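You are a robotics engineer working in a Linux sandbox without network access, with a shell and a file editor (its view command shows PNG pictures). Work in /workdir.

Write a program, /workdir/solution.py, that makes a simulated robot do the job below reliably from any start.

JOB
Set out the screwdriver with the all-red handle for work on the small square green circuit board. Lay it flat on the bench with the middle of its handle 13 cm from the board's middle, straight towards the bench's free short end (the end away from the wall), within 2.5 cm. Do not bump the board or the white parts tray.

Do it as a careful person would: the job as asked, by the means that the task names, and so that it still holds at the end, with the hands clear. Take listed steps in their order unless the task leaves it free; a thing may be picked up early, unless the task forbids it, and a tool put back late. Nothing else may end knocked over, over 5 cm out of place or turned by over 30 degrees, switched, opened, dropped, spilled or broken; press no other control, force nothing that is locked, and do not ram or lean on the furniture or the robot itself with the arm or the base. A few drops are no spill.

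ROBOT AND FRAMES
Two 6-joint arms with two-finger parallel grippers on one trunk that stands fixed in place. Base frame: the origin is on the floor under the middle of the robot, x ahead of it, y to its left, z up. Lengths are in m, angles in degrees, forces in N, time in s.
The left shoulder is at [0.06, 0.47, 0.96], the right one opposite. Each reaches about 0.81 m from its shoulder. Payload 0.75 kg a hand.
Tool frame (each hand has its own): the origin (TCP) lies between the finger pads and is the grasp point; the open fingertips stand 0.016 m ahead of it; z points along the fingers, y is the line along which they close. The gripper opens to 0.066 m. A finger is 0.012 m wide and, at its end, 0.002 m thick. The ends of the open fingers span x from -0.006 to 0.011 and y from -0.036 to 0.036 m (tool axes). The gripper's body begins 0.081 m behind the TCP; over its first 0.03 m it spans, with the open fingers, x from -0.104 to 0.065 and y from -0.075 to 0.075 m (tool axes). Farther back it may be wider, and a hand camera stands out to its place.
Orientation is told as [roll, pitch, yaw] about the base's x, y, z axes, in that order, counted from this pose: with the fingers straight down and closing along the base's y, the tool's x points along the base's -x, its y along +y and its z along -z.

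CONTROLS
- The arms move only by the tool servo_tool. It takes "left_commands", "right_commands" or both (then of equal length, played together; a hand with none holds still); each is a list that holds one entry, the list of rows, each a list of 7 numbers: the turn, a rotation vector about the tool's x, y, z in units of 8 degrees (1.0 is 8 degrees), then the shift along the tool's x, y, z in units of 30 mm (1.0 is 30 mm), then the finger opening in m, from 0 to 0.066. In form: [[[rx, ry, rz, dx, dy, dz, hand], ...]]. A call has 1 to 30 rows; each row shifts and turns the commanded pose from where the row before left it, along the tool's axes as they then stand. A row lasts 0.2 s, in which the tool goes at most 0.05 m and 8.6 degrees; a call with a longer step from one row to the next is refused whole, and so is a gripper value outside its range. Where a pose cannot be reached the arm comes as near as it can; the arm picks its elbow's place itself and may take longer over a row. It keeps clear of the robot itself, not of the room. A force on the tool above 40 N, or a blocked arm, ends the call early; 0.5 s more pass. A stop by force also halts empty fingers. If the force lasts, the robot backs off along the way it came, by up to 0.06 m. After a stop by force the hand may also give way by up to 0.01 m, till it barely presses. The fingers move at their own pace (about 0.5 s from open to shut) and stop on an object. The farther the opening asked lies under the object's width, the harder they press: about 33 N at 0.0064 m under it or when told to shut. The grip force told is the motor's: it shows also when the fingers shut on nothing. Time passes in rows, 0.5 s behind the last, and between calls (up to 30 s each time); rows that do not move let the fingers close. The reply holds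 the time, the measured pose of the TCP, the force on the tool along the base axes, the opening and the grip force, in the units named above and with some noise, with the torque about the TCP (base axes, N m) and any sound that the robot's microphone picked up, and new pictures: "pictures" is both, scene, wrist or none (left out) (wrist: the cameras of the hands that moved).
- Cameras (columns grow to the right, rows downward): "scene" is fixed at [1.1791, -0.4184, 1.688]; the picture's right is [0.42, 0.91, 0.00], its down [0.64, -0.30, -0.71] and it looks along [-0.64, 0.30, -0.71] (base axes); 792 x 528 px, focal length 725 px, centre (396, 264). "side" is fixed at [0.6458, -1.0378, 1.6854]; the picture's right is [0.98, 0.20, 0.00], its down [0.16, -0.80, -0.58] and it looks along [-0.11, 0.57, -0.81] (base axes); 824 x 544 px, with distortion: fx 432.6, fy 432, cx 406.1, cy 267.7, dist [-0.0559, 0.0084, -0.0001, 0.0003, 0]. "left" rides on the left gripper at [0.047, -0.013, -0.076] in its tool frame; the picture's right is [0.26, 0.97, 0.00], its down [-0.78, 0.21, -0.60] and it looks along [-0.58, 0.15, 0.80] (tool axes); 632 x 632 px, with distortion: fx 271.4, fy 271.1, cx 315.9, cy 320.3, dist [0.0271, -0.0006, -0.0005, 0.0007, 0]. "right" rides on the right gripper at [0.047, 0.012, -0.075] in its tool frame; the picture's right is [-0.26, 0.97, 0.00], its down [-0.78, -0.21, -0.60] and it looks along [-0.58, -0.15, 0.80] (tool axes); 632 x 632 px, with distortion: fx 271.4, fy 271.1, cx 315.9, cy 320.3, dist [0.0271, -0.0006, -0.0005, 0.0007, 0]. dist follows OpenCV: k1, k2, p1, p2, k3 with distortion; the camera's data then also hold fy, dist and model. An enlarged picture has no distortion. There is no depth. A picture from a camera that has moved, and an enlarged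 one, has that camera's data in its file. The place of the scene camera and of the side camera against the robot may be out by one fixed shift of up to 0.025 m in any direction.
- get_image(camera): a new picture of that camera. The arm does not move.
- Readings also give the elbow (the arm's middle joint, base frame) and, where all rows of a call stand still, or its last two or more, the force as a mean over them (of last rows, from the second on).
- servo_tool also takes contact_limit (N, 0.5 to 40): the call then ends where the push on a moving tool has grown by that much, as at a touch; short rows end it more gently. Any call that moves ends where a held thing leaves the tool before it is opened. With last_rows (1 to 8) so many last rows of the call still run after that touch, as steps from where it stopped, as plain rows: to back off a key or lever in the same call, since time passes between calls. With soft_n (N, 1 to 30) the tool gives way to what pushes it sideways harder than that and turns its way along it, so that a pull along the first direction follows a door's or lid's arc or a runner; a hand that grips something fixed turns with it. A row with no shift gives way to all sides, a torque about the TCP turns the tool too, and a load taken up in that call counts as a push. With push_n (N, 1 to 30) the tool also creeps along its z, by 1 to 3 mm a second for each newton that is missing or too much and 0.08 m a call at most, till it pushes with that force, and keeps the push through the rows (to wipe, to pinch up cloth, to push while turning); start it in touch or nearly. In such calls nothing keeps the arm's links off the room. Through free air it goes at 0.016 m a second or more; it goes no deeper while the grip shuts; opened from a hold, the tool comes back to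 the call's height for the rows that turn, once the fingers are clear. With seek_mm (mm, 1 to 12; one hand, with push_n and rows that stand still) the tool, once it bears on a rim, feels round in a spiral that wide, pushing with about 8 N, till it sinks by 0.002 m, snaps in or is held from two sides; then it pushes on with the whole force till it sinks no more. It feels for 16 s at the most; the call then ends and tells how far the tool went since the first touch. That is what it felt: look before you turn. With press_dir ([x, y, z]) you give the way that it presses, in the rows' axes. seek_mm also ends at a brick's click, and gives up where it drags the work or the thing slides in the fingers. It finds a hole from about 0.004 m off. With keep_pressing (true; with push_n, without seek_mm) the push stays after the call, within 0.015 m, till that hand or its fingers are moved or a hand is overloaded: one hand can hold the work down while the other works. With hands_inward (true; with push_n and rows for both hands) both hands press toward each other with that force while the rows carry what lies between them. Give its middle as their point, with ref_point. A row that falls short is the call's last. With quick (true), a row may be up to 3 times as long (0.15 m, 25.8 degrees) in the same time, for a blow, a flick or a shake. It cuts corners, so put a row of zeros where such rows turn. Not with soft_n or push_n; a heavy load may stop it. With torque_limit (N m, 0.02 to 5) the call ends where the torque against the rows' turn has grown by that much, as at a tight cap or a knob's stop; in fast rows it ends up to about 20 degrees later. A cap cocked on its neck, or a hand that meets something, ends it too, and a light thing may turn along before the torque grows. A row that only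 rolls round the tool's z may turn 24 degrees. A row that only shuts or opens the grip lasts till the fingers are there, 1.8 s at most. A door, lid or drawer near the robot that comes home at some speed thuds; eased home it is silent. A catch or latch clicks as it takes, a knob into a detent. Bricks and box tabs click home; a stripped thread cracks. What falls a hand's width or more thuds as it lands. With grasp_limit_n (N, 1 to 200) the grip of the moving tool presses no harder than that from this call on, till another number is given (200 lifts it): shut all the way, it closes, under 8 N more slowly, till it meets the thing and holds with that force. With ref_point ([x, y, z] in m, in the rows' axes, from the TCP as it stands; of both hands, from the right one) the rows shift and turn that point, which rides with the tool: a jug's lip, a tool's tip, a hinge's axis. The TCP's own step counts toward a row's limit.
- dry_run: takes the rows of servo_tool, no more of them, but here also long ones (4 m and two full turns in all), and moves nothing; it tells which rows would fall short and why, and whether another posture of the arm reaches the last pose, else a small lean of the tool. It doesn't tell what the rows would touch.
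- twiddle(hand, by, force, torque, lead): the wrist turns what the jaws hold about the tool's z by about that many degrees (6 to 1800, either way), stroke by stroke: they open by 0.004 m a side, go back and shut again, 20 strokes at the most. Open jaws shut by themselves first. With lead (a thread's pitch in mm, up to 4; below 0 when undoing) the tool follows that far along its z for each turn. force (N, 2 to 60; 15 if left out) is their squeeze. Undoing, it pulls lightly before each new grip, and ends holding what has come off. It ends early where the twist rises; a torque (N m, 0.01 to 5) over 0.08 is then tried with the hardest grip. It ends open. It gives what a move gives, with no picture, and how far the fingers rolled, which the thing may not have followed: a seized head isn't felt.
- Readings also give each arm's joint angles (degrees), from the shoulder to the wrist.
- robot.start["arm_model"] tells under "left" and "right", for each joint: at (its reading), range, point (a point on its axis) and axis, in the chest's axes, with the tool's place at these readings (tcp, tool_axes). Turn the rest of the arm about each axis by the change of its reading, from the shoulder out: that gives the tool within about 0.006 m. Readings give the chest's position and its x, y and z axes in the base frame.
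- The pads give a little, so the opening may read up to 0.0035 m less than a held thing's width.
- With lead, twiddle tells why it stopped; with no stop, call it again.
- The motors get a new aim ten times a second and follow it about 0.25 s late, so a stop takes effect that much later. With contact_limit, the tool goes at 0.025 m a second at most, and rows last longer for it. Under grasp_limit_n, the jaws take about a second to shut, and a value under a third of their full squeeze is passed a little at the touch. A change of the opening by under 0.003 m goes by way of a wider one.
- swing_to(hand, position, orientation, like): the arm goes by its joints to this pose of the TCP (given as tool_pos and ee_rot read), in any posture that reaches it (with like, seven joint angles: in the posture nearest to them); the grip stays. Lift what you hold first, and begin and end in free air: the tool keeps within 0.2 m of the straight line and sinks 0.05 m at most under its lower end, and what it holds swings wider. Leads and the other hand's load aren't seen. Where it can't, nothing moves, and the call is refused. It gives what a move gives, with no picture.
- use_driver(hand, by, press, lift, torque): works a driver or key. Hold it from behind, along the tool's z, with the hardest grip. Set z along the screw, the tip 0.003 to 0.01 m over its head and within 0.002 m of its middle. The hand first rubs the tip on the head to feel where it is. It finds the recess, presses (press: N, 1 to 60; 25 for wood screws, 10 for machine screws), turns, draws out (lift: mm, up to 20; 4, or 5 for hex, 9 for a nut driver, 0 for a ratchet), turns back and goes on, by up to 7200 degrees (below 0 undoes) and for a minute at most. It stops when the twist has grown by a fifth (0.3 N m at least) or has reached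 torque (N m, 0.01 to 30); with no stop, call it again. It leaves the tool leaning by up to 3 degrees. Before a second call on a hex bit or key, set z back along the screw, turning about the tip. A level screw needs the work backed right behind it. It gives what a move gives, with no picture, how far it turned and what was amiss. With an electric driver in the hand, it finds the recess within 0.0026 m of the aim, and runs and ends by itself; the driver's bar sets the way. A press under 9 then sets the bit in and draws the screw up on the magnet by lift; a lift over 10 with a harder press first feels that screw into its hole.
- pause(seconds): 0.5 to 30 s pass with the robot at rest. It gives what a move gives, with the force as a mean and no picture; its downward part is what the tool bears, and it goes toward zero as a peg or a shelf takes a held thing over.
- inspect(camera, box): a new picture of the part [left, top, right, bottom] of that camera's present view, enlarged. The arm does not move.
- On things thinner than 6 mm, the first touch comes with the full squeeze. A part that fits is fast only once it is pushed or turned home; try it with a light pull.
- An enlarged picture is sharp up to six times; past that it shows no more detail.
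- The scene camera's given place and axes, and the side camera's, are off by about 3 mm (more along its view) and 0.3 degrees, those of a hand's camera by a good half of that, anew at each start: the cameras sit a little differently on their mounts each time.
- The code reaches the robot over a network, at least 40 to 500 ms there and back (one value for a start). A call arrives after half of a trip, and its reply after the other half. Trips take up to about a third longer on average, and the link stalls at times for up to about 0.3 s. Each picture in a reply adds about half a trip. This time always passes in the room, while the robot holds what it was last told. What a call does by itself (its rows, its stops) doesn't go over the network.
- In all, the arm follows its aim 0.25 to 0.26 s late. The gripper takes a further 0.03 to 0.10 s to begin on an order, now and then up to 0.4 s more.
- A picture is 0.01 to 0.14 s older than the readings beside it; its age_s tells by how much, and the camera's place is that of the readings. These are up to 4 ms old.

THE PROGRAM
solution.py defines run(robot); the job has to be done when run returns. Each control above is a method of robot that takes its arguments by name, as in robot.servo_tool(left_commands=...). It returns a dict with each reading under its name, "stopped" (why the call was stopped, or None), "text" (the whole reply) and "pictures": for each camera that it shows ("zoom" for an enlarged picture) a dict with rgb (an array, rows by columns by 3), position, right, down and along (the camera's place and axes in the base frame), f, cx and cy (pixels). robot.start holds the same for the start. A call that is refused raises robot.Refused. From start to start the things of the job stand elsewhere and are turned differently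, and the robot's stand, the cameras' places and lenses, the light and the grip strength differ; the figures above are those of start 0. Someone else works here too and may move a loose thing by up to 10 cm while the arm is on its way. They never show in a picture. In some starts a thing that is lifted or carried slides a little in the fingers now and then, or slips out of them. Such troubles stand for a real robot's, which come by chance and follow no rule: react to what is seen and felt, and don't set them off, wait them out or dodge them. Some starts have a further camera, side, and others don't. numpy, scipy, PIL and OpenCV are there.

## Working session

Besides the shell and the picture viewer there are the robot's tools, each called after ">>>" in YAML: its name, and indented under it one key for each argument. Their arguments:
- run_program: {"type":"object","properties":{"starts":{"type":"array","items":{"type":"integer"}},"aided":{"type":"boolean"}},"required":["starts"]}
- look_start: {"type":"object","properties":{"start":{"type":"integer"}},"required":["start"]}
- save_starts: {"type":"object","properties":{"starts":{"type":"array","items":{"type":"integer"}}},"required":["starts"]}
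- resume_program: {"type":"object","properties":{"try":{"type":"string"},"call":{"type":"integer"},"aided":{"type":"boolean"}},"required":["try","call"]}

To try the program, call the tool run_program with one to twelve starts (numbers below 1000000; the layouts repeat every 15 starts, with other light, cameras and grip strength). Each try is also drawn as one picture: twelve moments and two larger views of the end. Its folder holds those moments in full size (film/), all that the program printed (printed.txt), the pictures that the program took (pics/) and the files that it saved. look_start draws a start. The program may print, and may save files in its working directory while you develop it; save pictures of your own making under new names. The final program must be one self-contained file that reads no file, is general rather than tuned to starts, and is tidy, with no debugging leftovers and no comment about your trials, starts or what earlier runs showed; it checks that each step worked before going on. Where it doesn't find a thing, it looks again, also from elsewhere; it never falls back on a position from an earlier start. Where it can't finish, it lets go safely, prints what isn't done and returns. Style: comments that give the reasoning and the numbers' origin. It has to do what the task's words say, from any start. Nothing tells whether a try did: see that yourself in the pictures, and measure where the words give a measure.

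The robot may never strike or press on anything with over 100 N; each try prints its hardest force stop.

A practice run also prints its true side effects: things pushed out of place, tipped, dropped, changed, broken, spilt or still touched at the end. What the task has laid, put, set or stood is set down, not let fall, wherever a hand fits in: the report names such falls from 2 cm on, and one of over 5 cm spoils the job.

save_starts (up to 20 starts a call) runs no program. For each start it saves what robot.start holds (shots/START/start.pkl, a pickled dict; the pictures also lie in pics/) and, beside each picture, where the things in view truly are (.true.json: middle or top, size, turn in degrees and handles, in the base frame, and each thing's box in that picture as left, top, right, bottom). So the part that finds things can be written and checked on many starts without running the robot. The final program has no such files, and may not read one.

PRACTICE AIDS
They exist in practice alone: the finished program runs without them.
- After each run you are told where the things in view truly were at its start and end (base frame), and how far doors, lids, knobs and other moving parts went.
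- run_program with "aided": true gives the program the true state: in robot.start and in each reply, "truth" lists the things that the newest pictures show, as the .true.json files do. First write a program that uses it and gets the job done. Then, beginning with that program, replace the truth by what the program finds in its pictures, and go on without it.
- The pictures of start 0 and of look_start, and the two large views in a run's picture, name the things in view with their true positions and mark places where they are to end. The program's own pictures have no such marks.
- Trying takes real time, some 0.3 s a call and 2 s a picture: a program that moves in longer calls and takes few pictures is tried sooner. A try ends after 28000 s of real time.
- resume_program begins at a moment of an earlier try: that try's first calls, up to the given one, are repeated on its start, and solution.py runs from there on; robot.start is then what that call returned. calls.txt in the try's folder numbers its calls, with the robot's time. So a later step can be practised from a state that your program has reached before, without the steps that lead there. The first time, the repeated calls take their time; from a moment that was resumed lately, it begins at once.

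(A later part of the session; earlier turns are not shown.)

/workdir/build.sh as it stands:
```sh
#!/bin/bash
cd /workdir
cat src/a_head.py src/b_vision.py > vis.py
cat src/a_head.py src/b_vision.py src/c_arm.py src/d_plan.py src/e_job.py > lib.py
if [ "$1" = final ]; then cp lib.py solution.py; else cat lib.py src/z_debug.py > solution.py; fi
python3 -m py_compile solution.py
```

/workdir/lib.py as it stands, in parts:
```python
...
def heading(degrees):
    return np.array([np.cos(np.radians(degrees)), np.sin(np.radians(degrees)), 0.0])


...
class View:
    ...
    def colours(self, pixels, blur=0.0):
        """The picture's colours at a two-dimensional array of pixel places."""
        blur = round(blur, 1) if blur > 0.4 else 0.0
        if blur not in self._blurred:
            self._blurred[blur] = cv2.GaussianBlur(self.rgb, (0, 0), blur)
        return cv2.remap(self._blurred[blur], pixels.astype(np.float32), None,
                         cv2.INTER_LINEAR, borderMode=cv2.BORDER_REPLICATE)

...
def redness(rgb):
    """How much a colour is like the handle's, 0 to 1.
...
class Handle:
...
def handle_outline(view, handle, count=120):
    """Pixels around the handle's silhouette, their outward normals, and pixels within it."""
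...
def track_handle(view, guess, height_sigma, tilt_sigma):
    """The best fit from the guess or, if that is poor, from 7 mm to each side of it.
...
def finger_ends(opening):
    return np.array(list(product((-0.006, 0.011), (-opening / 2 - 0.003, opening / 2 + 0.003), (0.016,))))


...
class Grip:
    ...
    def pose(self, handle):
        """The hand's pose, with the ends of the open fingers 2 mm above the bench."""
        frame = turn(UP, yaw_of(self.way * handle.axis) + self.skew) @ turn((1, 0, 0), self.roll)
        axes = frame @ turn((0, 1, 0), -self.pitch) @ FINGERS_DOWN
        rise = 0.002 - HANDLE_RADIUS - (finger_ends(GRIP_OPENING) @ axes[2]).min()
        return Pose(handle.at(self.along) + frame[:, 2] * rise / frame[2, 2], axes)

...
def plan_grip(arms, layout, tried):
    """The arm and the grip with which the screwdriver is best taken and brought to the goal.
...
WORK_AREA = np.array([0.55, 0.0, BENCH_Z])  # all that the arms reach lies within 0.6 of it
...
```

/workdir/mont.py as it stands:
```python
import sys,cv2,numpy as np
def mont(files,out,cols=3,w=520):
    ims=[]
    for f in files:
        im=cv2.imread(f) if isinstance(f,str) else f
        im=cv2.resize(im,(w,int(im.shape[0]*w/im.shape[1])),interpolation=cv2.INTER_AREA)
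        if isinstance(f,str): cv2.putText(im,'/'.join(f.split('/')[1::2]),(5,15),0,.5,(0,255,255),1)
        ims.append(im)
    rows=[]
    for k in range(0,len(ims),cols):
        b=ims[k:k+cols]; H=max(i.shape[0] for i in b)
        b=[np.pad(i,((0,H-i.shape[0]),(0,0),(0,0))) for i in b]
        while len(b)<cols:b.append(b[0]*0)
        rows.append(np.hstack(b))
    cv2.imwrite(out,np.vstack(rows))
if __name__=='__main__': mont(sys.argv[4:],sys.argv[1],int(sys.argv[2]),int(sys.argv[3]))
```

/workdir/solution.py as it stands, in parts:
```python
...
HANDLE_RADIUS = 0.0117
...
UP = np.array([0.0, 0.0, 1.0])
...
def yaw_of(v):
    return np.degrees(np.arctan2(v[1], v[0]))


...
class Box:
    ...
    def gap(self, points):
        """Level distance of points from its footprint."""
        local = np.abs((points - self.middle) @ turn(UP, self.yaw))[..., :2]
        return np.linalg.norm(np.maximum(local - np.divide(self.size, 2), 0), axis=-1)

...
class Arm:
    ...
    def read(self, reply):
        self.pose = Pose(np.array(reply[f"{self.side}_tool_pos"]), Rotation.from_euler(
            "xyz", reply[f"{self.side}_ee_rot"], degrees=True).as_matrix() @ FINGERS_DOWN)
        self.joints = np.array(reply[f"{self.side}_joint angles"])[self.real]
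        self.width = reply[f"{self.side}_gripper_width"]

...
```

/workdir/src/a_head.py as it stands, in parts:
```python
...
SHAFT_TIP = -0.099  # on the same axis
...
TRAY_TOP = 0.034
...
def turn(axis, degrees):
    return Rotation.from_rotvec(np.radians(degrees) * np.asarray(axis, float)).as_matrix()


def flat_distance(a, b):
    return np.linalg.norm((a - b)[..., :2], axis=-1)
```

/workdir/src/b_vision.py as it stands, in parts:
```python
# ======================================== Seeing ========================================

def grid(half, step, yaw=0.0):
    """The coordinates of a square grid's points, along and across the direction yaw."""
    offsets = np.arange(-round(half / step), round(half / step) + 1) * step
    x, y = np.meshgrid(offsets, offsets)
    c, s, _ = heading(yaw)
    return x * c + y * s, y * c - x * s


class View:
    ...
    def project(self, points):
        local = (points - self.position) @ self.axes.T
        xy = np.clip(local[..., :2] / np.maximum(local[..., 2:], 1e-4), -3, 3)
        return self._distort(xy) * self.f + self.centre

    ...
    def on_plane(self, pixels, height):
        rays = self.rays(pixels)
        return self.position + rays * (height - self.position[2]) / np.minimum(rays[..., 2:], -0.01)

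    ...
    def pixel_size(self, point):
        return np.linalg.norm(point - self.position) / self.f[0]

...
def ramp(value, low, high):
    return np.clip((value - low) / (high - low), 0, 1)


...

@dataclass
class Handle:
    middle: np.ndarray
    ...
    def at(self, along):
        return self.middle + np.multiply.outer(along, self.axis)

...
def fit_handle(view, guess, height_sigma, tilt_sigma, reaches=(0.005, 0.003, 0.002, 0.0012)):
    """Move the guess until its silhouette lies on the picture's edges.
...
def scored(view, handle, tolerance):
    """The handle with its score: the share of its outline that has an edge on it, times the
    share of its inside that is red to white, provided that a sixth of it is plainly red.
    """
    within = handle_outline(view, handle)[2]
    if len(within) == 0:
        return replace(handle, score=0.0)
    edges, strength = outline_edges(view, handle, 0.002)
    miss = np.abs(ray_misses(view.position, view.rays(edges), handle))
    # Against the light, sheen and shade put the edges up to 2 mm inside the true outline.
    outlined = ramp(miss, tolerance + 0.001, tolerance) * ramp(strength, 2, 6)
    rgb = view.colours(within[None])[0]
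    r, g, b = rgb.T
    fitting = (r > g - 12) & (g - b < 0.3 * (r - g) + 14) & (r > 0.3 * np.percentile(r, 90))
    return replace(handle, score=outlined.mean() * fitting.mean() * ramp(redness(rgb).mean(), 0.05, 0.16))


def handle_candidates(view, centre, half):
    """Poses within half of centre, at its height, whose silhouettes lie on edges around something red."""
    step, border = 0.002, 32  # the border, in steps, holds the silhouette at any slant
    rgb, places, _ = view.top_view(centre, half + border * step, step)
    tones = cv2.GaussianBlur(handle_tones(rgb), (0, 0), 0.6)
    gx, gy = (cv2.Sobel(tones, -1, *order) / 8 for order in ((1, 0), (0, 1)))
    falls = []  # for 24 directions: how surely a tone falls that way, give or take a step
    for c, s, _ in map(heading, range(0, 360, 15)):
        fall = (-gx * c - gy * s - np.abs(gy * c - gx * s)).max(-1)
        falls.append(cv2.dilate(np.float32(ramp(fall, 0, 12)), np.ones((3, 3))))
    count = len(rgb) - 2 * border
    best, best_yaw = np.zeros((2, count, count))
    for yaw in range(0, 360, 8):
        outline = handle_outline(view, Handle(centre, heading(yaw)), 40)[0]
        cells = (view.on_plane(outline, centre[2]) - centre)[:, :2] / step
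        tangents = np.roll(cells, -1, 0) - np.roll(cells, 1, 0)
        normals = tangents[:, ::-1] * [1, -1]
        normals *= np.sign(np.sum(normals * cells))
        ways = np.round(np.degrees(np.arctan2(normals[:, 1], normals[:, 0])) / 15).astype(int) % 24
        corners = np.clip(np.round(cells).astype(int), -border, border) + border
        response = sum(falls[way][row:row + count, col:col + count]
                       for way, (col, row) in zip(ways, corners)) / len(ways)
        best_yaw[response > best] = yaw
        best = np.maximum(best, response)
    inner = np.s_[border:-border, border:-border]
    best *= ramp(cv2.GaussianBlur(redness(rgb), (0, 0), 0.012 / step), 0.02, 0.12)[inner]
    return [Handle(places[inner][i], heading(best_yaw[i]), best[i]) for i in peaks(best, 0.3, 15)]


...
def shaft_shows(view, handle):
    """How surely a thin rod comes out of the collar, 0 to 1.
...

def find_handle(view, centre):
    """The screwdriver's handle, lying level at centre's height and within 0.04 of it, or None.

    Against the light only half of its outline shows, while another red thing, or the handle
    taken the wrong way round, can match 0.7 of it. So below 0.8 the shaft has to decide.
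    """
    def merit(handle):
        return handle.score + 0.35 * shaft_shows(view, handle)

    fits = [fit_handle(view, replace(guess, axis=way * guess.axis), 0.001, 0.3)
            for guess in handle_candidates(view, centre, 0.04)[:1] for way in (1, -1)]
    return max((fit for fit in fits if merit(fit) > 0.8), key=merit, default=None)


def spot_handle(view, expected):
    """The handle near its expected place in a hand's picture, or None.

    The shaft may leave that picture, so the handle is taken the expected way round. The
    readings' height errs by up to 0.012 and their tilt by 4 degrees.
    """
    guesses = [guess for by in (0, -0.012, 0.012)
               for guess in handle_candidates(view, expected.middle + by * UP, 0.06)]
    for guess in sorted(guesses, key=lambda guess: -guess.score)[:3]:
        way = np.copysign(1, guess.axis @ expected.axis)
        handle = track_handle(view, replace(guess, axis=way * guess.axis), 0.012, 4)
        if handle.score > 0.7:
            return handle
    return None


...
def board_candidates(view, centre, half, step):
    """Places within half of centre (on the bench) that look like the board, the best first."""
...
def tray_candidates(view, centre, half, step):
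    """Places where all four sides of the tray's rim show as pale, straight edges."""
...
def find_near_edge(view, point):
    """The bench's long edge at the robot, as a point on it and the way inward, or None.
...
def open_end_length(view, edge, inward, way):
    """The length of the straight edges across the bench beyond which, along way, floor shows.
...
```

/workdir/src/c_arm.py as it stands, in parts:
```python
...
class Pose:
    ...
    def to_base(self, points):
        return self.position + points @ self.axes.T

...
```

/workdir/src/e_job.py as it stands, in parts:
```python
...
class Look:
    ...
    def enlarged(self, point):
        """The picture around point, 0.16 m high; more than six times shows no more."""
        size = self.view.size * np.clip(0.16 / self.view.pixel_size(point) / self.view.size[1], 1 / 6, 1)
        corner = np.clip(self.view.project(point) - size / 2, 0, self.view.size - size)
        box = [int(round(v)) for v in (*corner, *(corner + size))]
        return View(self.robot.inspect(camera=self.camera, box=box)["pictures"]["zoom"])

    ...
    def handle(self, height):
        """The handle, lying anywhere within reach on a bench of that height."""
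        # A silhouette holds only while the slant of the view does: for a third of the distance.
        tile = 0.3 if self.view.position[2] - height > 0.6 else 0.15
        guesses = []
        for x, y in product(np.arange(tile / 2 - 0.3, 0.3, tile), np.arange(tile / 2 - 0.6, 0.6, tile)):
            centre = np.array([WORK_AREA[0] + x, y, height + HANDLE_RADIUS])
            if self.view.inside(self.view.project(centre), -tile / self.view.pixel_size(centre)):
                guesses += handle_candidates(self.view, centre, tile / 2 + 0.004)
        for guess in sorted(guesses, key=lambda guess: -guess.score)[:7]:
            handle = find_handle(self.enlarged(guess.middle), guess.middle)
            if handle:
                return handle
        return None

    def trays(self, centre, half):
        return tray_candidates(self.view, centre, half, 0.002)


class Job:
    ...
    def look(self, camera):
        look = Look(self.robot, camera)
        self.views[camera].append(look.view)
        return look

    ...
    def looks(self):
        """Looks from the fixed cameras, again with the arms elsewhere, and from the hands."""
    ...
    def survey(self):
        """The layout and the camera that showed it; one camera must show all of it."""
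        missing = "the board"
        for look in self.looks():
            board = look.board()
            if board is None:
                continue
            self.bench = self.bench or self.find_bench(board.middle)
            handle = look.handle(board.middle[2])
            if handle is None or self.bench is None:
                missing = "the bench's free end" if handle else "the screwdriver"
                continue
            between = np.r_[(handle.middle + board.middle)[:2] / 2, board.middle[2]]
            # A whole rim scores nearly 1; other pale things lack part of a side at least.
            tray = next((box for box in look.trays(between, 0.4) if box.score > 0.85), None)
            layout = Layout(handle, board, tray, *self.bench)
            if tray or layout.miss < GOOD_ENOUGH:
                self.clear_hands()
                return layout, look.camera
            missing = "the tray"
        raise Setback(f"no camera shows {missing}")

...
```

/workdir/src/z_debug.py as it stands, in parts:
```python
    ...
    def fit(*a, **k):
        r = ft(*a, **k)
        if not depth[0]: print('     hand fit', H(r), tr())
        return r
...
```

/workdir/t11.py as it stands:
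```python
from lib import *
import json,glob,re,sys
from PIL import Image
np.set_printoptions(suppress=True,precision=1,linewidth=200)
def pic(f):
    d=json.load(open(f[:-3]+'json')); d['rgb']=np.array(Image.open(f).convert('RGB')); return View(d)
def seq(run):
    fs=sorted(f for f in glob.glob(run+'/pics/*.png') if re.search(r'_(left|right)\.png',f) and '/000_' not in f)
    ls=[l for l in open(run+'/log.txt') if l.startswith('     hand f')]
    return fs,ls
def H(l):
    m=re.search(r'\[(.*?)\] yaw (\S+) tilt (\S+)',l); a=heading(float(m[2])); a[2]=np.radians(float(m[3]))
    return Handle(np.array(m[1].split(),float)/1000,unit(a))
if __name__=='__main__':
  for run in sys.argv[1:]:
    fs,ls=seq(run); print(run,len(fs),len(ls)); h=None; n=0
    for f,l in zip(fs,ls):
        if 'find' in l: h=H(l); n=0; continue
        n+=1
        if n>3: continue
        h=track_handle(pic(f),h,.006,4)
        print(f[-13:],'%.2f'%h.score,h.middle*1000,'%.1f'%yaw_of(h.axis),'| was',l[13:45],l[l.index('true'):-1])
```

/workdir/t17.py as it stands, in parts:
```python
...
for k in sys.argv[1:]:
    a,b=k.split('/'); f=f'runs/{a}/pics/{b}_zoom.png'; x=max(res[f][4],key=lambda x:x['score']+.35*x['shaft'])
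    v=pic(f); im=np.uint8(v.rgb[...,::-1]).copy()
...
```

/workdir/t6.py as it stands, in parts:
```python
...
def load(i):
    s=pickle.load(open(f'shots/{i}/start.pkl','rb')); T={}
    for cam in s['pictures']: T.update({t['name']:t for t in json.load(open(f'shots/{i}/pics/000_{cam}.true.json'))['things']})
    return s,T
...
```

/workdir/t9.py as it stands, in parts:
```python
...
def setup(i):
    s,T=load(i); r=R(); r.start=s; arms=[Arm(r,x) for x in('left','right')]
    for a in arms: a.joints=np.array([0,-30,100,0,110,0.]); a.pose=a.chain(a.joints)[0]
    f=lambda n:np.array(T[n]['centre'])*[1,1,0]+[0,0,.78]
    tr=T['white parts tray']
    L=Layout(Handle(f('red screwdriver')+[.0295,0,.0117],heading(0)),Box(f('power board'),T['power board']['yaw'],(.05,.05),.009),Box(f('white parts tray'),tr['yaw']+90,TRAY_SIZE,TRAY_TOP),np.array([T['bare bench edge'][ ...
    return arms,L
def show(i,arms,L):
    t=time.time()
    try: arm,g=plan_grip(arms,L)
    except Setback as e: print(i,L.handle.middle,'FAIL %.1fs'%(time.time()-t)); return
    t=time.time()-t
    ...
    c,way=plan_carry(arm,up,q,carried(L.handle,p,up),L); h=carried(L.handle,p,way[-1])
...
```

```bash
cd /workdir; cp lib.py lib_old.py; cat > t19.py <<'E'
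# colours inside well-fitted handles in hand pictures
from t14 import *
import pickle
rows=[]
for run in sorted(glob.glob('runs/01[0-6]_start*')):
    try: fs,ls=seq(run)
    except Exception: continue
    if len(fs)!=len(ls): continue
    for f,l in zip(fs,ls):
        if 'None' in l: continue
        sc=float(l.split()[2])
        if sc<.4: continue
        v=pic(f); h=H(l); w=handle_outline(v,h)[2]; rgb=v.colours(w[None])[0]; r,g,b=rgb.T
        base=(r>g-12)&(r>.3*np.percentile(r,90))
        rows.append((f,sc,redness(rgb).mean(),(base&(g-b<.3*(r-g)+14)).mean(),(base&(g-b<.3*(r-g)+8+.1*g)).mean()))
a=np.array([r[1:] for r in rows]); np.set_printoptions(precision=2); print(len(a)); print(np.percentile(a,[0,1,5,25,50],axis=0).T)
v=pic('runs/018_start56789/pics/012_left.png'); h=track_handle(v,Handle(np.array([.5588,.0004,.7922]),heading(-1.4)),.012,4)
rgb=v.colours(handle_outline(v,h)[2][None])[0]; r,g,b=rgb.T; print(np.percentile((g-b-.3*(r-g))/g,[50,90,99]),np.median(rgb,0))
res={r[0]:r for r in pickle.load(open('feat.pkl','rb'))}
f='runs/009_start20/pics/025_zoom.png'; v=pic(f); h=Handle(*max(res[f][4],key=lambda x:x['score'])['h'])
rgb=v.colours(handle_outline(v,h)[2][None])[0]; r,g,b=rgb.T; print(np.percentile((g-b-.3*(r-g))/g,[50,90,99]),np.median(rgb,0))
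for r in sorted(pickle.load(open('f2.pkl','rb')),key=lambda r:-r[8]*(r[3]+.35*r[4]>.8))[:4]: print(r[0],np.array(r[3:]))
E
python t19.py
```

```text
329
[[0.42 0.48 0.69 0.83 0.89]
 [0.23 0.31 0.4  0.75 0.88]
 [0.67 0.81 0.89 0.98 0.99]
 [0.67 0.81 0.89 0.98 0.99]]
[0.05 0.06 0.07] [254.74 228.44 209.77]
[0.06 0.09 0.1 ] [254.42 188.17 156.83]
015_start153/012 [0.48 1.   0.98 0.1  0.09 0.04]
016_start166/056 [0.94 1.   0.94 0.71 0.04 0.03]
016_start196/006 [1.   1.   1.   0.92 0.1  0.02]
017_start301/006 [0.52 1.   0.53 0.94 0.09 0.02]
```

```bash
cd /workdir; python - <<'E'
def sub(f, a, b):
    s=open(f).read(); assert s.count(a)==1,(f,a,s.count(a)); open(f,'w').write(s.replace(a,b))
f='src/b_vision.py'
sub(f,'''    share of its inside that is red to white, provided that a sixth of it is plainly red.
''','''    share of its inside that is red to white, provided that a twelfth of it is plainly red.
''')
sub(f,'''    fitting = (r > g - 12) & (g - b < 0.3 * (r - g) + 14) & (r > 0.3 * np.percentile(r, 90))
    return replace(handle, score=outlined.mean() * fitting.mean() * ramp(redness(rgb).mean(), 0.05, 0.16))
''','''    # A highlight has the light's own colour, in which B may lack a tenth.
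    fitting = (r > g - 12) & (0.9 * g - b < 0.3 * (r - g) + 8) & (r > 0.3 * np.percentile(r, 90))
    return replace(handle, score=outlined.mean() * fitting.mean() * ramp(redness(rgb).mean(), 0.02, 0.08))
''')
sub(f,"    best *= ramp(cv2.GaussianBlur(redness(rgb), (0, 0), 0.012 / step), 0.02, 0.12)[inner]",
      "    best *= ramp(cv2.GaussianBlur(redness(rgb), (0, 0), 0.012 / step), 0.01, 0.07)[inner]")
s=open(f).read(); a=s.index('def find_handle'); b=s.index('def spot_handle')
s=s[:a]+'''def red_shares(view, handle):
    """The share of the silhouette that is red, and that of a band of 4 to 25 mm around it."""
    points, normals, within = handle_outline(view, handle)
    offsets = np.linspace(0.004, 0.025, 8)[:, None] / view.pixel_size(handle.middle)
    around = redness(view.colours(points[:, None] + normals[:, None] * offsets))
    return redness(view.colours(within[None])).mean(), (around > 0.9).mean()


def find_handle(view, centre, height_sigma, tilt_sigma):
    """The screwdriver's handle, lying at centre's height and within 0.04 of it, or None.

    Against the light its long sides vanish in glare and shadow and leave 0.4 of the outline,
    while the handle taken the wrong way round can match 0.7. So below 0.8 a shaft has to
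    show, which counts the more the redder the handle is. A straight edge beside a red case
    may pass for a shaft, but such a case is wider: a tenth of the band around it is red.
    """
    def merit(handle):
        inside, around = red_shares(view, handle)
        return (handle.score + (0.35 + 0.25 * inside) * shaft_shows(view, handle)
                - 0.5 * ramp(around, 0.03, 0.08))

    fits = [fit_handle(view, replace(guess, axis=way * guess.axis), height_sigma, tilt_sigma)
            for guess in handle_candidates(view, centre, 0.04)[:1] for way in (1, -1)]
    return max((fit for fit in fits if fit.score > 0.2 and merit(fit) > 0.8), key=merit, default=None)


'''+s[b:]
open(f,'w').write(s)
sub(f,'''    The shaft may leave that picture, so the handle is taken the expected way round. The
    readings' height errs by up to 0.012 and their tilt by 4 degrees.
    """
    guesses = [guess for by in (0, -0.012, 0.012)
               for guess in handle_candidates(view, expected.middle + by * UP, 0.06)]''','''    The shaft may leave that picture, so the handle is taken the expected way round.
    """
    guesses = [guess for by in (0, -1, 1)
               for guess in handle_candidates(view, expected.middle + by * HAND_SIGMAS[0] * UP, 0.06)]''')
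sub(f,"replace(guess, axis=way * guess.axis), 0.012, 4)","replace(guess, axis=way * guess.axis), *HAND_SIGMAS)")
sub(f,'''# ======================================== Seeing ========================================

''','''# ======================================== Seeing ========================================

# How far the bench's height and tilt may be off in a camera's frame. A fixed camera's height
# is taken from the board; a hand's camera shares the errors of the arm's readings.
FIXED_SIGMAS = (0.001, 0.3)
HAND_SIGMAS = (0.012, 4)


''')
f='src/e_job.py'
sub(f,'''        tile = 0.3 if self.view.position[2] - height > 0.6 else 0.15
''','''        tile, sigmas = (0.15, HAND_SIGMAS) if self.camera in ("left", "right") else (0.3, FIXED_SIGMAS)
''')
sub(f,'''            handle = find_handle(self.enlarged(guess.middle), guess.middle)
            if handle:
                return handle
''','''            seen = find_handle(self.enlarged(guess.middle), guess.middle, *sigmas)
            if seen:
                middle = np.r_[seen.middle[:2], height + HANDLE_RADIUS]
                return Handle(middle, heading(yaw_of(seen.axis)), seen.score)
''')
E
./build.sh final; python lint.py solution.py
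cat > t20.py <<'E'
# old against new acceptance on all saved enlargements
from t11 import *
import lib_old as O, pickle
from multiprocessing import Pool
cv2.setNumThreads(1)
def one(r):
    f,cam,c,gs,x=r; v=pic(f); b=max(x,key=lambda x:x['score']+.35*x['shaft'])
    h=find_handle(v,c,*(HAND_SIGMAS if cam in('left','right') else FIXED_SIGMAS))
    m=None
    if h is not None:
        i,a=red_shares(v,h); m=h.score+(0.35+.25*i)*shaft_shows(v,h)-.5*ramp(a,.03,.08)
    return f,cam,b['score']+.35*b['shaft'],b['h'],m,None if h is None else (h.middle,h.axis,h.score)
if __name__=='__main__':
    with Pool(2) as p: res=p.map(one,pickle.load(open('feat.pkl','rb')),4)
    pickle.dump(res,open('f4.pkl','wb'))
    for cams in (('scene','side'),('left','right')):
        R=[r for r in res if r[1] in cams]
        print(cams,len(R),'old',sum(r[2]>.8 for r in R),'new',sum(r[4] is not None for r in R),'merits',np.sort([r[4] for r in R if r[4]])[:12]*100)
        for f,cam,old,oh,m,h in R:
            if (old>.8)!=(m is not None) or (m and old>.8 and oh[1]@h[1]<.9): print('  ',f[5:-9].replace('/pics',''),'%.2f'%old,m and '%.2f %.2f'%(m,h[2]),end=';')
        print()
E
OMP_NUM_THREADS=1 OPENBLAS_NUM_THREADS=1 timeout 575 python t20.py
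```

```text
word 519 0.6 m or more of it show, while the arms' outlines run straight for 0.4 m at most.
1276 lines
('scene', 'side') 308 old 233 new 240 merits [ 80.4  80.6  80.8  80.9  81.2  81.2  98.6  99.8 110.5 111.  116.6 117.3]
   008_start20/007 0.53 0.81 0.44;   008_start20/017 0.53 0.81 0.43;   008_start20/027 0.52 0.81 0.44;   008_start20/057 0.53 0.80 0.43;   008_start20/087 0.53 0.81 0.43;   008_start20/096 0.53 0.81 0.43;   018_start12345/006 0.77 1.00 0.42;
('left', 'right') 151 old 28 new 49 merits [80.1 82.2 82.4 83.  83.6 84.7 84.7 85.  85.  85.6 89.4 97.7]
   010_start105/103 0.56 1.06 0.82;   010_start105/132 0.58 1.07 0.81;   010_start105/135 0.79 1.03 0.78;   010_start105/158 0.63 0.98 0.83;   010_start105/160 0.63 1.02 0.83;   010_start105/173 0.61 1.16 0.81;   010_start105/246 0.62 1.15 0.81;   010_start105/247 0.58 1.12 0.81;   010_start105/287 0.58 1.06 0.81;   010_start110/073 0.66 0.85 0.85;   010_start110/076 0.65 0.85 0.85;   010_start110/106 0.45 0.98 0.61;   010_start110/126 0.64 0.83 0.83;   010_start110/130 0.67 0.86 0.86;   010_start110/165 0.62 0.85 0.85;   010_start110/167 0.66 0.84 0.84;   010_start110/195 0.67 0.82 0.82;   010_start110/198 0.65 0.80 0.80;   010_start110/202 0.66 0.82 0.82;   010_start110/309 0.76 0.85 0.45;   010_start110/310 0.63 0.89 0.52;
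```

```bash
cd /workdir; cat > t21.py <<'E'
from t14 import *
import pickle
res={r[0]:r for r in pickle.load(open('f4.pkl','rb'))}
ims=[]
for k in sys.argv[1:]:
    a,b=k.split('/'); f=f'runs/{a}/pics/{b}_zoom.png'; x=res[f][5]; h=Handle(*x)
    v=pic(f); im=np.uint8(v.rgb[...,::-1]).copy(); print(k,x[2],red_shares(v,h),shaft_shows(v,h),h.middle*1000)
    for q in handle_outline(v,h)[0]: cv2.circle(im,tuple(np.int32(q)),2,(255,255,0),-1)
    for q in v.project(h.at(np.linspace(-.045,SHAFT_TIP,8))): cv2.circle(im,tuple(np.int32(q)),2,(0,255,0),-1)
    cv2.putText(im,k,(5,25),0,.9,(0,255,255),2); ims.append(im)
mont(ims,'m.png',3,420)
E
python t21.py 008_start20/007 010_start110/106 010_start110/309 010_start110/310 010_start110/198 010_start105/103
```

```text
008_start20/007 0.43843371038084494 (np.float32(0.09520572), np.float64(0.016666666666666666)) 1.0 [ 667.1 -482.4  789. ]
010_start110/106 0.6102956105940278 (np.float32(0.08624988), np.float64(0.023958333333333335)) 1.0 [ 674.1 -525.1  765.4]
010_start110/309 0.4525752682882122 (np.float32(0.17676497), np.float64(0.023958333333333335)) 1.0 [ 682.6 -558.9  758.2]
010_start110/310 0.517206142148874 (np.float32(0.109061986), np.float64(0.026041666666666668)) 1.0 [ 672.3 -524.1  766.2]
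010_start110/198 0.8008938563501905 (np.float32(0.9914467), np.float64(0.0)) 0.0 [664.2  71.3 789.2]
010_start105/103 0.8188217319798976 (np.float32(1.0), np.float64(0.036458333333333336)) 0.5075413 [729.5  49.5 813.1]
```

View /workdir/m.png

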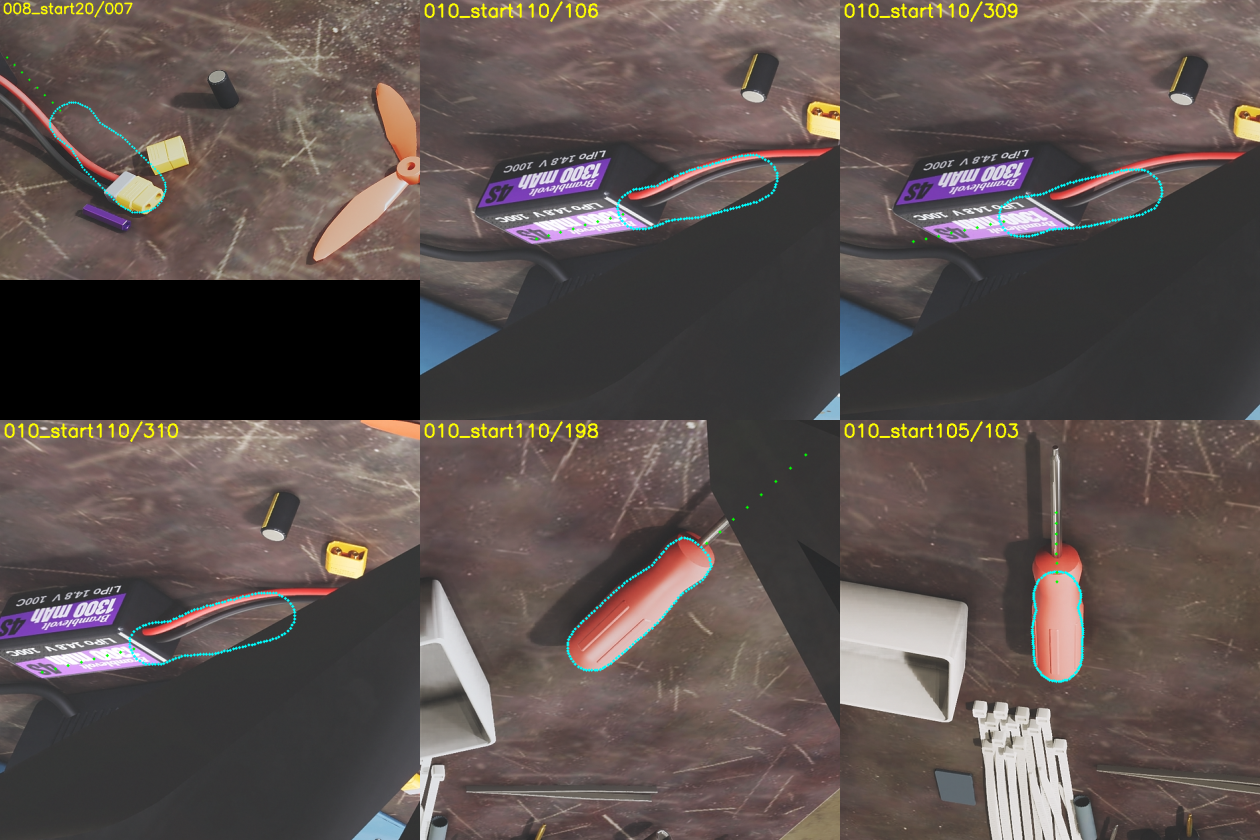

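```bash
cd /workdir; python - <<'E'
def sub(f, a, b):
    s=open(f).read(); assert s.count(a)==1,(f,a,s.count(a)); open(f,'w').write(s.replace(a,b))
f='src/b_vision.py'
sub(f,"provided that a twelfth of it is plainly red","provided that a sixth of it is plainly red")
sub(f,"ramp(redness(rgb).mean(), 0.02, 0.08))","ramp(red_share(rgb), 0.05, 0.16))")
sub(f,'''@dataclass
class Handle:''','''def red_share(rgb):
    """The share of the colours that is red, not counting up to four fifths that are bleached."""
    red = redness(rgb)
    bleached = (1 - red) * (rgb[..., 0] > 235)
    return red.mean() / max(1 - bleached.mean(), 0.2)


@dataclass
class Handle:''')
sub(f,"def red_shares(view, handle):","def red_in_and_around(view, handle):")
sub(f,"return redness(view.colours(within[None])).mean(), (around","return red_share(view.colours(within[None])), (around")
sub(f,"inside, around = red_shares(view, handle)","inside, around = red_in_and_around(view, handle)")
sub(f,"(0.35 + 0.25 * inside)","(0.2 + 0.4 * inside)")
sub(f,'''    show, which counts the more the redder the handle is. A straight edge beside a red case
    may pass for a shaft, but such a case is wider: a tenth of the band around it is red.
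''','''    show. Any straight edge may pass for one, so it counts little beside a red lead, which
    fills a fifth of the silhouette, and not beside a red case, which spills over it.
''')
E
./build.sh final; sed -i 's/red_shares/red_in_and_around/; s/(0.35+.25\*i)/(0.2+.4*i)/' t20.py t21.py
OMP_NUM_THREADS=1 OPENBLAS_NUM_THREADS=1 timeout 575 python t20.py
```

```text
('scene', 'side') 308 old 233 new 234 merits [ 92.2  99.  110.2 110.7 116.7 116.9 117.  118.7 119.2 119.4 119.5 120.2]
   018_start12345/006 0.77 0.99 0.42;
('left', 'right') 151 old 28 new 46 merits [ 80.1  82.2  82.4  83.   83.6  84.7  85.   85.   85.6  97.7 101.9 102.9]
   010_start105/103 0.56 1.06 0.82;   010_start105/132 0.58 1.07 0.81;   010_start105/135 0.79 1.03 0.78;   010_start105/158 0.63 0.98 0.83;   010_start105/160 0.63 1.02 0.83;   010_start105/173 0.61 1.16 0.81;   010_start105/246 0.62 1.15 0.81;   010_start105/247 0.58 1.12 0.81;   010_start105/287 0.58 1.06 0.81;   010_start110/073 0.66 0.85 0.85;   010_start110/076 0.65 0.85 0.85;   010_start110/126 0.64 0.83 0.83;   010_start110/130 0.67 0.86 0.86;   010_start110/165 0.62 0.85 0.85;   010_start110/167 0.66 0.84 0.84;   010_start110/195 0.67 0.82 0.82;   010_start110/198 0.65 0.80 0.80;   010_start110/202 0.66 0.82 0.82;
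```

>>> save_starts:
  starts: [2020,2021,2022,2023,2024,2025,2026,2027,2028,2029,2030,2031,2032,2033,2034,2035,2036,2037,2038,2039]

```text
shots/2020: start.pkl, pics/000_scene.true.json, pics/000_right.true.json, pics/000_left.true.json, pics/000_side.true.json
shots/2021: start.pkl, pics/000_scene.true.json, pics/000_right.true.json, pics/000_left.true.json, pics/000_side.true.json
shots/2022: start.pkl, pics/000_scene.true.json, pics/000_right.true.json, pics/000_left.true.json, pics/000_side.true.json
shots/2023: start.pkl, pics/000_scene.true.json, pics/000_right.true.json, pics/000_left.true.json, pics/000_side.true.json
shots/2024: start.pkl, pics/000_scene.true.json, pics/000_right.true.json, pics/000_left.true.json, pics/000_side.true.json
shots/2025: start.pkl, pics/000_scene.true.json, pics/000_right.true.json, pics/000_left.true.json, pics/000_side.true.json
shots/2026: start.pkl, pics/000_scene.true.json, pics/000_right.true.json, pics/000_left.true.json, pics/000_side.true.json
shots/2027: start.pkl, pics/000_scene.true.json, pics/000_right.true.json, pics/000_left.true.json, pics/000_side.true.json
shots/2028: start.pkl, pics/000_scene.true.json, pics/000_right.true.json, pics/000_left.true.json, pics/000_side.true.json
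shots/2029: start.pkl, pics/000_scene.true.json, pics/000_right.true.json, pics/000_left.true.json, pics/000_side.true.json
shots/2030: start.pkl, pics/000_scene.true.json, pics/000_right.true.json, pics/000_left.true.json, pics/000_side.true.json
shots/2031: start.pkl, pics/000_scene.true.json, pics/000_right.true.json, pics/000_left.true.json, pics/000_side.true.json
shots/2032: start.pkl, pics/000_scene.true.json, pics/000_right.true.json, pics/000_left.true.json, pics/000_side.true.json
shots/2033: start.pkl, pics/000_scene.true.json, pics/000_right.true.json, pics/000_left.true.json, pics/000_side.true.json
shots/2034: start.pkl, pics/000_scene.true.json, pics/000_right.true.json, pics/000_left.true.json, pics/000_side.true.json
shots/2035: start.pkl, pics/000_scene.true.json, pics/000_right.true.json, pics/000_left.true.json, pics/000_side.true.json
shots/2036: start.pkl, pics/000_scene.true.json, pics/000_right.true.json, pics/000_left.true.json, pics/000_side.true.json
shots/2037: start.pkl, pics/000_scene.true.json, pics/000_right.true.json, pics/000_left.true.json, pics/000_side.true.json
shots/2038: start.pkl, pics/000_scene.true.json, pics/000_right.true.json, pics/000_left.true.json, pics/000_side.true.json
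shots/2039: start.pkl, pics/000_scene.true.json, pics/000_right.true.json, pics/000_left.true.json, pics/000_side.true.json
```

```bash
cd /workdir; cat > t22.py <<'E'
from t11 import *
import pickle, lib_old as O, lib as N
from multiprocessing import Pool
cv2.setNumThreads(1)
def rank(M,v,true):
    gs=[]
    for x,y in product((-.15,.15),(-.45,-.15,.15,.45)):
        c=np.array([.55+x,y,.78+HANDLE_RADIUS])
        if v.inside(v.project(c),-.3/v.pixel_size(c)): gs+=M.handle_candidates(v,c,.154)
    gs=sorted(gs,key=lambda g:-g.score)
    return next(((k,round(float(g.score),2)) for k,g in enumerate(gs) if flat_distance(g.middle,true)<.05),(99,0))
def one(d):
    out=[]; views={c:pic(f'{d}/pics/000_{c}.png') for c in ('scene','side','left','right')}
    for cam in ('scene','side'):
        v=views[cam]; T=json.load(open(f'{d}/pics/000_{cam}.true.json')); T={t['name']:t for t in (T if isinstance(T,list) else T.get('things'))}
        r=dict(d=d,cam=cam)
        if 'red screwdriver' in T:
            t=T['red screwdriver']; true=np.array(t['centre'])-.0295*heading(t['yaw']); r['new']=rank(N,v,true)
            if r['new'][0]>0: r['old']=rank(O,v,true)
        if 'power board' in T:
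            b=np.array(T['power board']['centre']); gs=board_candidates(v,WORK_AREA,.6,.002)
            r['board']=next(((k,round(float(g.score),2)) for k,g in enumerate(gs) if flat_distance(g.middle,b)<.05),(99,0))
            b=gs[r['board'][0]].middle if r['board'][0]<99 else b
            e=find_near_edge(v,b)
            if e is None: r['edge']=None
            else:
                along=np.cross(UP,e[1]); r['edge']=round(yaw_of(e[1]),1)
                r['ends']=[round(sum(open_end_length(views[c],*e,w) for c in (cam,'left','right')),2) for w in (along,-along)]
        if 'white parts tray' in T:
            t=np.array(T['white parts tray']['centre']); gs=tray_candidates(v,np.array([.5,-.05,.78]),.4,.002)
            r['tray']=next(((k,round(float(g.score),2)) for k,g in enumerate(gs) if flat_distance(g.middle,t)<.05),(99,0))
        out.append(r)
    return out
if __name__=='__main__':
    ds=[d for d in sorted(glob.glob('shots/*')) if int(sys.argv[1])<=int(d[6:])<int(sys.argv[2])]
    with Pool(2) as p: res=sum(p.map(one,ds,1),[])
    print(len(res))
    for r in res:
        bad=[k for k in('new','board','tray') if k in r and (r[k][0]>0 or r[k][1]<dict(new=.5,board=.5,tray=.88)[k])]
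        if 'edge' in r and (r['edge'] is None or abs(r['edge'])>1.5 or r['ends'][0]-r['ends'][1]<max(.1,r['ends'][1])): bad+=['edge']
        if bad: print(r['d'][6:],r['cam'],{k:r.get(k) for k in bad+(['old'] if 'new' in bad else [])+(['ends'] if 'edge' in bad else [])})
E
OMP_NUM_THREADS=1 OPENBLAS_NUM_THREADS=1 timeout 578 python t22.py 1000 3000
```

```text
80
1002 scene {'tray': (0, 0.86)}
1003 side {'new': (1, 0.79), 'old': (1, 0.79)}
1005 side {'tray': (1, 0.96)}
1007 side {'new': (1, 0.87), 'old': (0, 0.87)}
1008 side {'new': (1, 0.82), 'old': (1, 0.82)}
1009 side {'edge': np.float64(28.3), 'ends': [np.float64(0.0), np.float64(0.01)]}
1011 side {'new': (4, 0.43), 'tray': (0, 0.68), 'old': (99, 0)}
2023 scene {'new': (1, 0.78), 'old': (1, 0.78)}
2025 side {'new': (2, 0.76), 'tray': (0, 0.83), 'old': (2, 0.76)}
2027 side {'new': (1, 0.82), 'tray': (0, 0.84), 'old': (1, 0.82)}
```

```bash
cd /workdir; cat > t23.py <<'E'
from t14 import *
ims=[]
for k in sys.argv[1:]:
    s,cam=k.split('/'); v=pic(f'shots/{s}/pics/000_{cam}.png'); im=np.uint8(v.rgb[...,::-1]).copy()
    gs=tray_candidates(v,np.array([.5,-.05,.78]),.4,.002)
    for g in gs:
        c=g.middle+TRAY_TOP*UP+np.array([(a*.045,b*.028,0) for a,b in((1,1),(1,-1),(-1,-1),(-1,1))])@turn(UP,g.yaw).T
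        p=np.int32(v.project(c)); cv2.polylines(im,[p],True,(255,255,0),1); cv2.putText(im,'%.2f'%g.score,tuple(p.max(0)),0,.5,(0,255,255),1)
    print(k,[(np.round(g.middle[:2],2),round(float(g.score),2)) for g in gs]); ims.append(im)
mont(ims,'m.png',2,720)
E
python t23.py 1005/side 1002/scene
```

```text
1005/side [(array([ 0.9, -0.5]), 0.97), (array([ 0.7, -0.1]), 0.96), (array([ 0.9, -0.1]), 0.72), (array([ 0.9, -0.1]), 0.7)]
1002/scene [(array([0.7, 0.3]), 0.86), (array([0.7, 0.3]), 0.73), (array([ 0.8, -0. ]), 0.69), (array([0.8, 0. ]), 0.66)]
```

View /workdir/m.png

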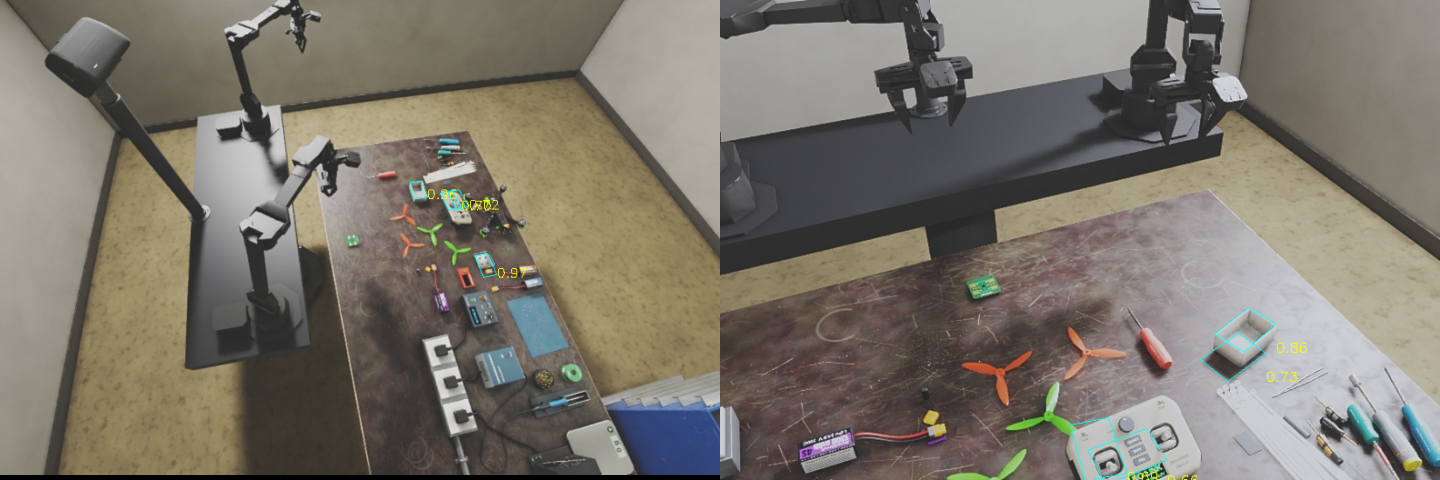

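```bash
cd /workdir; python - <<'E'
def sub(f, a, b):
    s=open(f).read(); assert s.count(a)==1,(f,a,s.count(a)); open(f,'w').write(s.replace(a,b))
f='src/e_job.py'
sub(f,'''        for look in self.looks():
            board = look.board()''','''        for count, look in enumerate(self.looks()):
            board = look.board()''')
sub(f,'''            between = np.r_[(handle.middle + board.middle)[:2] / 2, board.middle[2]]
            # A whole rim scores nearly 1; other pale things lack part of a side at least.
            tray = next((box for box in look.trays(between, 0.4) if box.score > 0.85), None)
''','''            between = np.r_[(handle.middle + board.middle)[:2] / 2, board.middle[2]]
            # A whole rim scores nearly 1, and other pale things lack part of a side. Glare can
            # hide that much too, so each further look asks less. Of two rims, the nearer matters.
            rims = [box for box in look.trays(between, 0.4) if box.score > max(0.85 - 0.03 * count, 0.7)]
            tray = max(rims, key=lambda box: box.score - 0.2 * box.gap(handle.middle), default=None)
''')
E
./build.sh final; python lint.py solution.py; cat t10.py; python - <<'E'
import json
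T=json.load(open('/workdir/shots/0/pics/000_scene.true.json')); T=T if isinstance(T,list) else T['things']
for t in T:
    if 'prop' in t['name'] or 'screwd' in t['name']: print(t)
E
grep -h "true" runs/01[0-6]_start*/log.txt | wc -l
```

```text
word 526 0.6 m or more of it show, while the arms' outlines run straight for 0.4 m at most.
1285 lines
from t9 import setup
from lib import *
import time,sys
from multiprocessing import Pool
np.set_printoptions(suppress=True,precision=3,linewidth=200)
def sim(arms,L,verbose=False):
    out=[]
    for r in range(4):
        t=time.time()
        try: arm,g=plan_grip(arms,L,[])
        except Setback as e: return out+['FAIL']
        t=time.time()-t
        p=g.pose(L.handle); up=p.shifted(CARRY_HEIGHT*UP); q=joint_path(arm,[arm.pose,backed_off(p,.125),p,up],arm.joints)[-1]
        held=g.held(L.handle)
        c,way=plan_carry(arm,up,q,carried(held,p,up),L); h=carried(held,p,way[-1].shifted(-CARRY_HEIGHT*UP))
        out.append('%s p%d r%d a%d s%d st%.3f/%.3f cr%.1f yaw%.0f %.1fs'%(arm.side[0],g.way*g.pitch,g.roll,g.along*1000,g.skew,arm.stretch(p),arm.stretch(way[-1]),crowding(L,[p],[held]),yaw_of(h.axis),t))
        P=np.vstack([x.to_base(HAND_POINTS) for x in approach(p)]); out[-1]+=' room %.0f'%(1000*min(L.tray.distance(P).min(),L.board.distance(P).min()))
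        end=way[-1].shifted(-CARRY_HEIGHT*UP); q2=joint_path(arm,[up,*way,end,backed_off(end,.09)],q)
        for qq in (q2,joint_path(arm,[up,backed_off(p,.09)],q)):
            if qq is None: out[-1]+=' NORETREAT'; continue
            for by in (0,40,80,-30):
                Q=np.vstack([arm.chain(j)[0].to_base(HAND_POINTS) for j in np.linspace(qq[-1],FOLDED+np.eye(6)[0]*by,40)])
                if Q[:,2].min()<.78+.05: out[-1]+=' DIP%.0f'%(1000*(Q[:,2].min()-.78))
        L=replace(L,handle=h)
        if L.miss<.01: return out
    return out+['LOOP']
def case(k):
    rng=np.random.default_rng(k); arms,L=setup(k%15)
    if k>=15:
        while 1:
            h=Handle(L.handle.middle+rng.uniform(.05,.1)*heading(rng.uniform(0,360)),heading(rng.uniform(-30,30)))
            pts=h.at(np.linspace(SHAFT_TIP,.04,20))
            if min(L.tray.gap(pts).min(),L.board.gap(pts).min())>.022: break
        L=replace(L,handle=h)
    return k,L.handle.middle[:2],round(yaw_of(L.handle.axis)),min(flat_distance(L.handle.middle,a.shoulder) for a in arms),sim(arms,L)
if __name__=='__main__':
    with Pool(2) as P: R=P.map(case,range(int(sys.argv[1]),int(sys.argv[2])),1)
    n=0
    for k,m,y,d,o in R:
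        if k<15 or 'DIP' in str(o) or 'NORET' in str(o) or o[-1] in('FAIL','LOOP') or (len(sys.argv)>3 and (len(o)>1 or ' a-70' in o[0] or 'a-85' in o[0])): print(k,m,y,'%.3f'%d,' | '.join(o))
    print('fail',sum(r[4][-1] in('FAIL','LOOP') for r in R),'relay',sum(len(r[4])>1 for r in R),'shaft',sum('a-70' in r[4][0] or 'a-85' in r[4][0] for r in R),'of',len(R))
{'name': 'red screwdriver', 'centre': [0.586, 0.08, 0.792], 'size': [0.139, 0.027, 0.023], 'yaw': -180.0, 'tilt': 0, 'foot_top_z': [0.78, 0.803], 'box': [501, 288, 552, 353]}
570
```

```bash
cd /workdir; cat t9.py | head -24; cat > t24.py <<'E'
from t9 import setup
from t11 import *
from multiprocessing import Pool
v=pic('start0/pics/000_scene.png'); P=v.on_plane(np.array([[410,394.],[390,363],[452,394],[387,427]]),.785); tips=P[1:]-P[0]; tips[:,2]=0
# hub of the nearer orange propeller in each layout
HUB={0:(.626,-.15),1:(.626,-.25),2:(.676,-.1),3:(.626,-.1),4:(.626,-.15),5:(.626,-.2),6:(.626,-.1),7:(.676,-.2),8:(.676,-.15),9:(.626,-.2),10:(.626,-.05),11:(.626,-.15),12:(.626,.05),13:(.676,-.2),14:(.626,-.15)}
def blades(k): return np.r_[HUB[k],.78]+np.linspace(0*tips,tips,14).reshape(-1,3)
def case(k):
    rng=np.random.default_rng(k); arms,L=setup(k%15); B=blades(k%15)
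    while 1:
        h=Handle(L.handle.middle+rng.uniform(.05,.1)*heading(rng.uniform(0,360)),heading(rng.uniform(-30,30)))
        s=np.linspace(SHAFT_TIP,.04,40); pts=h.at(s); r=np.where(s<-.04,.003,.012)
        gap=(flat_distance(pts[:,None],B).min(1)-r-.006).min()
        if min(L.tray.gap(pts).min(),L.board.gap(pts).min())>.022 and gap>0: break
    if gap>.04: return k,gap,1,None
    L=replace(L,handle=h)
    try: arm,g=plan_grip(arms,L,[])
    except Setback: return k,gap,1,None
    F=np.vstack([g.pose(h).to_base(finger_ends(o)) for o in (.044,.035,.024)]+[g.pose(h).to_base(finger_ends(.044)*[0,1,1])])
    return k,gap,flat_distance(F[:,None],B).min()-.006,g
if __name__=='__main__':
    print(np.linalg.norm(tips,axis=1)*1000,[round(yaw_of(t)) for t in tips],P[0]*1000)
    with Pool(2) as p: R=p.map(case,range(15,915),5)
    print(len(R),'near',sum(r[1]<.04 for r in R),'touch',[(r[0]%15,round(r[1]*1000),round(r[2]*1000)) for r in R if r[2]<.002])
E
OMP_NUM_THREADS=1 OPENBLAS_NUM_THREADS=1 timeout 570 python t24.py
```

```text
from t6 import load
from lib import *
import time,sys
np.set_printoptions(suppress=True,precision=3,linewidth=200)
class R: pass
def setup(i):
    s,T=load(i); r=R(); r.start=s; arms=[Arm(r,x) for x in('left','right')]
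    for a in arms: a.joints=np.array([0,-30,100,0,110,0.]); a.pose=a.chain(a.joints)[0]
    f=lambda n:np.array(T[n]['centre'])*[1,1,0]+[0,0,.78]
    tr=T['white parts tray']
    L=Layout(Handle(f('red screwdriver')+[.0295,0,.0117],heading(0)),Box(f('power board'),T['power board']['yaw'],(.05,.05),.009),Box(f('white parts tray'),tr['yaw']+90,TRAY_SIZE,TRAY_TOP),np.array([T['bare bench edge']['top'][0]-.125,0,.78]),heading(0),heading(90))
    return arms,L
def show(i,arms,L):
    t=time.time()
    try: arm,g=plan_grip(arms,L)
    except Setback as e: print(i,L.handle.middle,'FAIL %.1fs'%(time.time()-t)); return
    t=time.time()-t
    p=g.pose(L.handle); up=p.shifted(CARRY_HEIGHT*UP); q=joint_path(arm,[arm.pose,backed_off(p,.125),p,up],arm.joints)[-1]
    c,way=plan_carry(arm,up,q,carried(L.handle,p,up),L); h=carried(L.handle,p,way[-1])
    print(i,L.handle.middle[:2],L.goal[:2],arm.side,g,'st %.3f %.3f'%(arm.stretch(p),arm.stretch(way[-1])),'crowd %.1f carry %.1f'%(crowding(L,[p]),c),len(way),'yaw %.0f miss %.2f %.1fs'%(yaw_of(h.axis),flat_distance(h.middle,L.goal),t))
if __name__=='__main__':
    print(load(0)[1]['white parts tray'])
    for i in range(15): show(i,*setup(i))
[64.7 62.6 66. ] [-177, 65, -56] [ 622.6 -134.4  785. ]
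900 near 133 touch [(11, 9, -1), (9, 0, -1), (1, 8, -3), (12, 12, -2), (11, 2, -3), (9, 14, 1), (12, 2, -5), (9, 8, -3), (11, 5, -4), (12, 2, -4), (11, 10, -1)]
```

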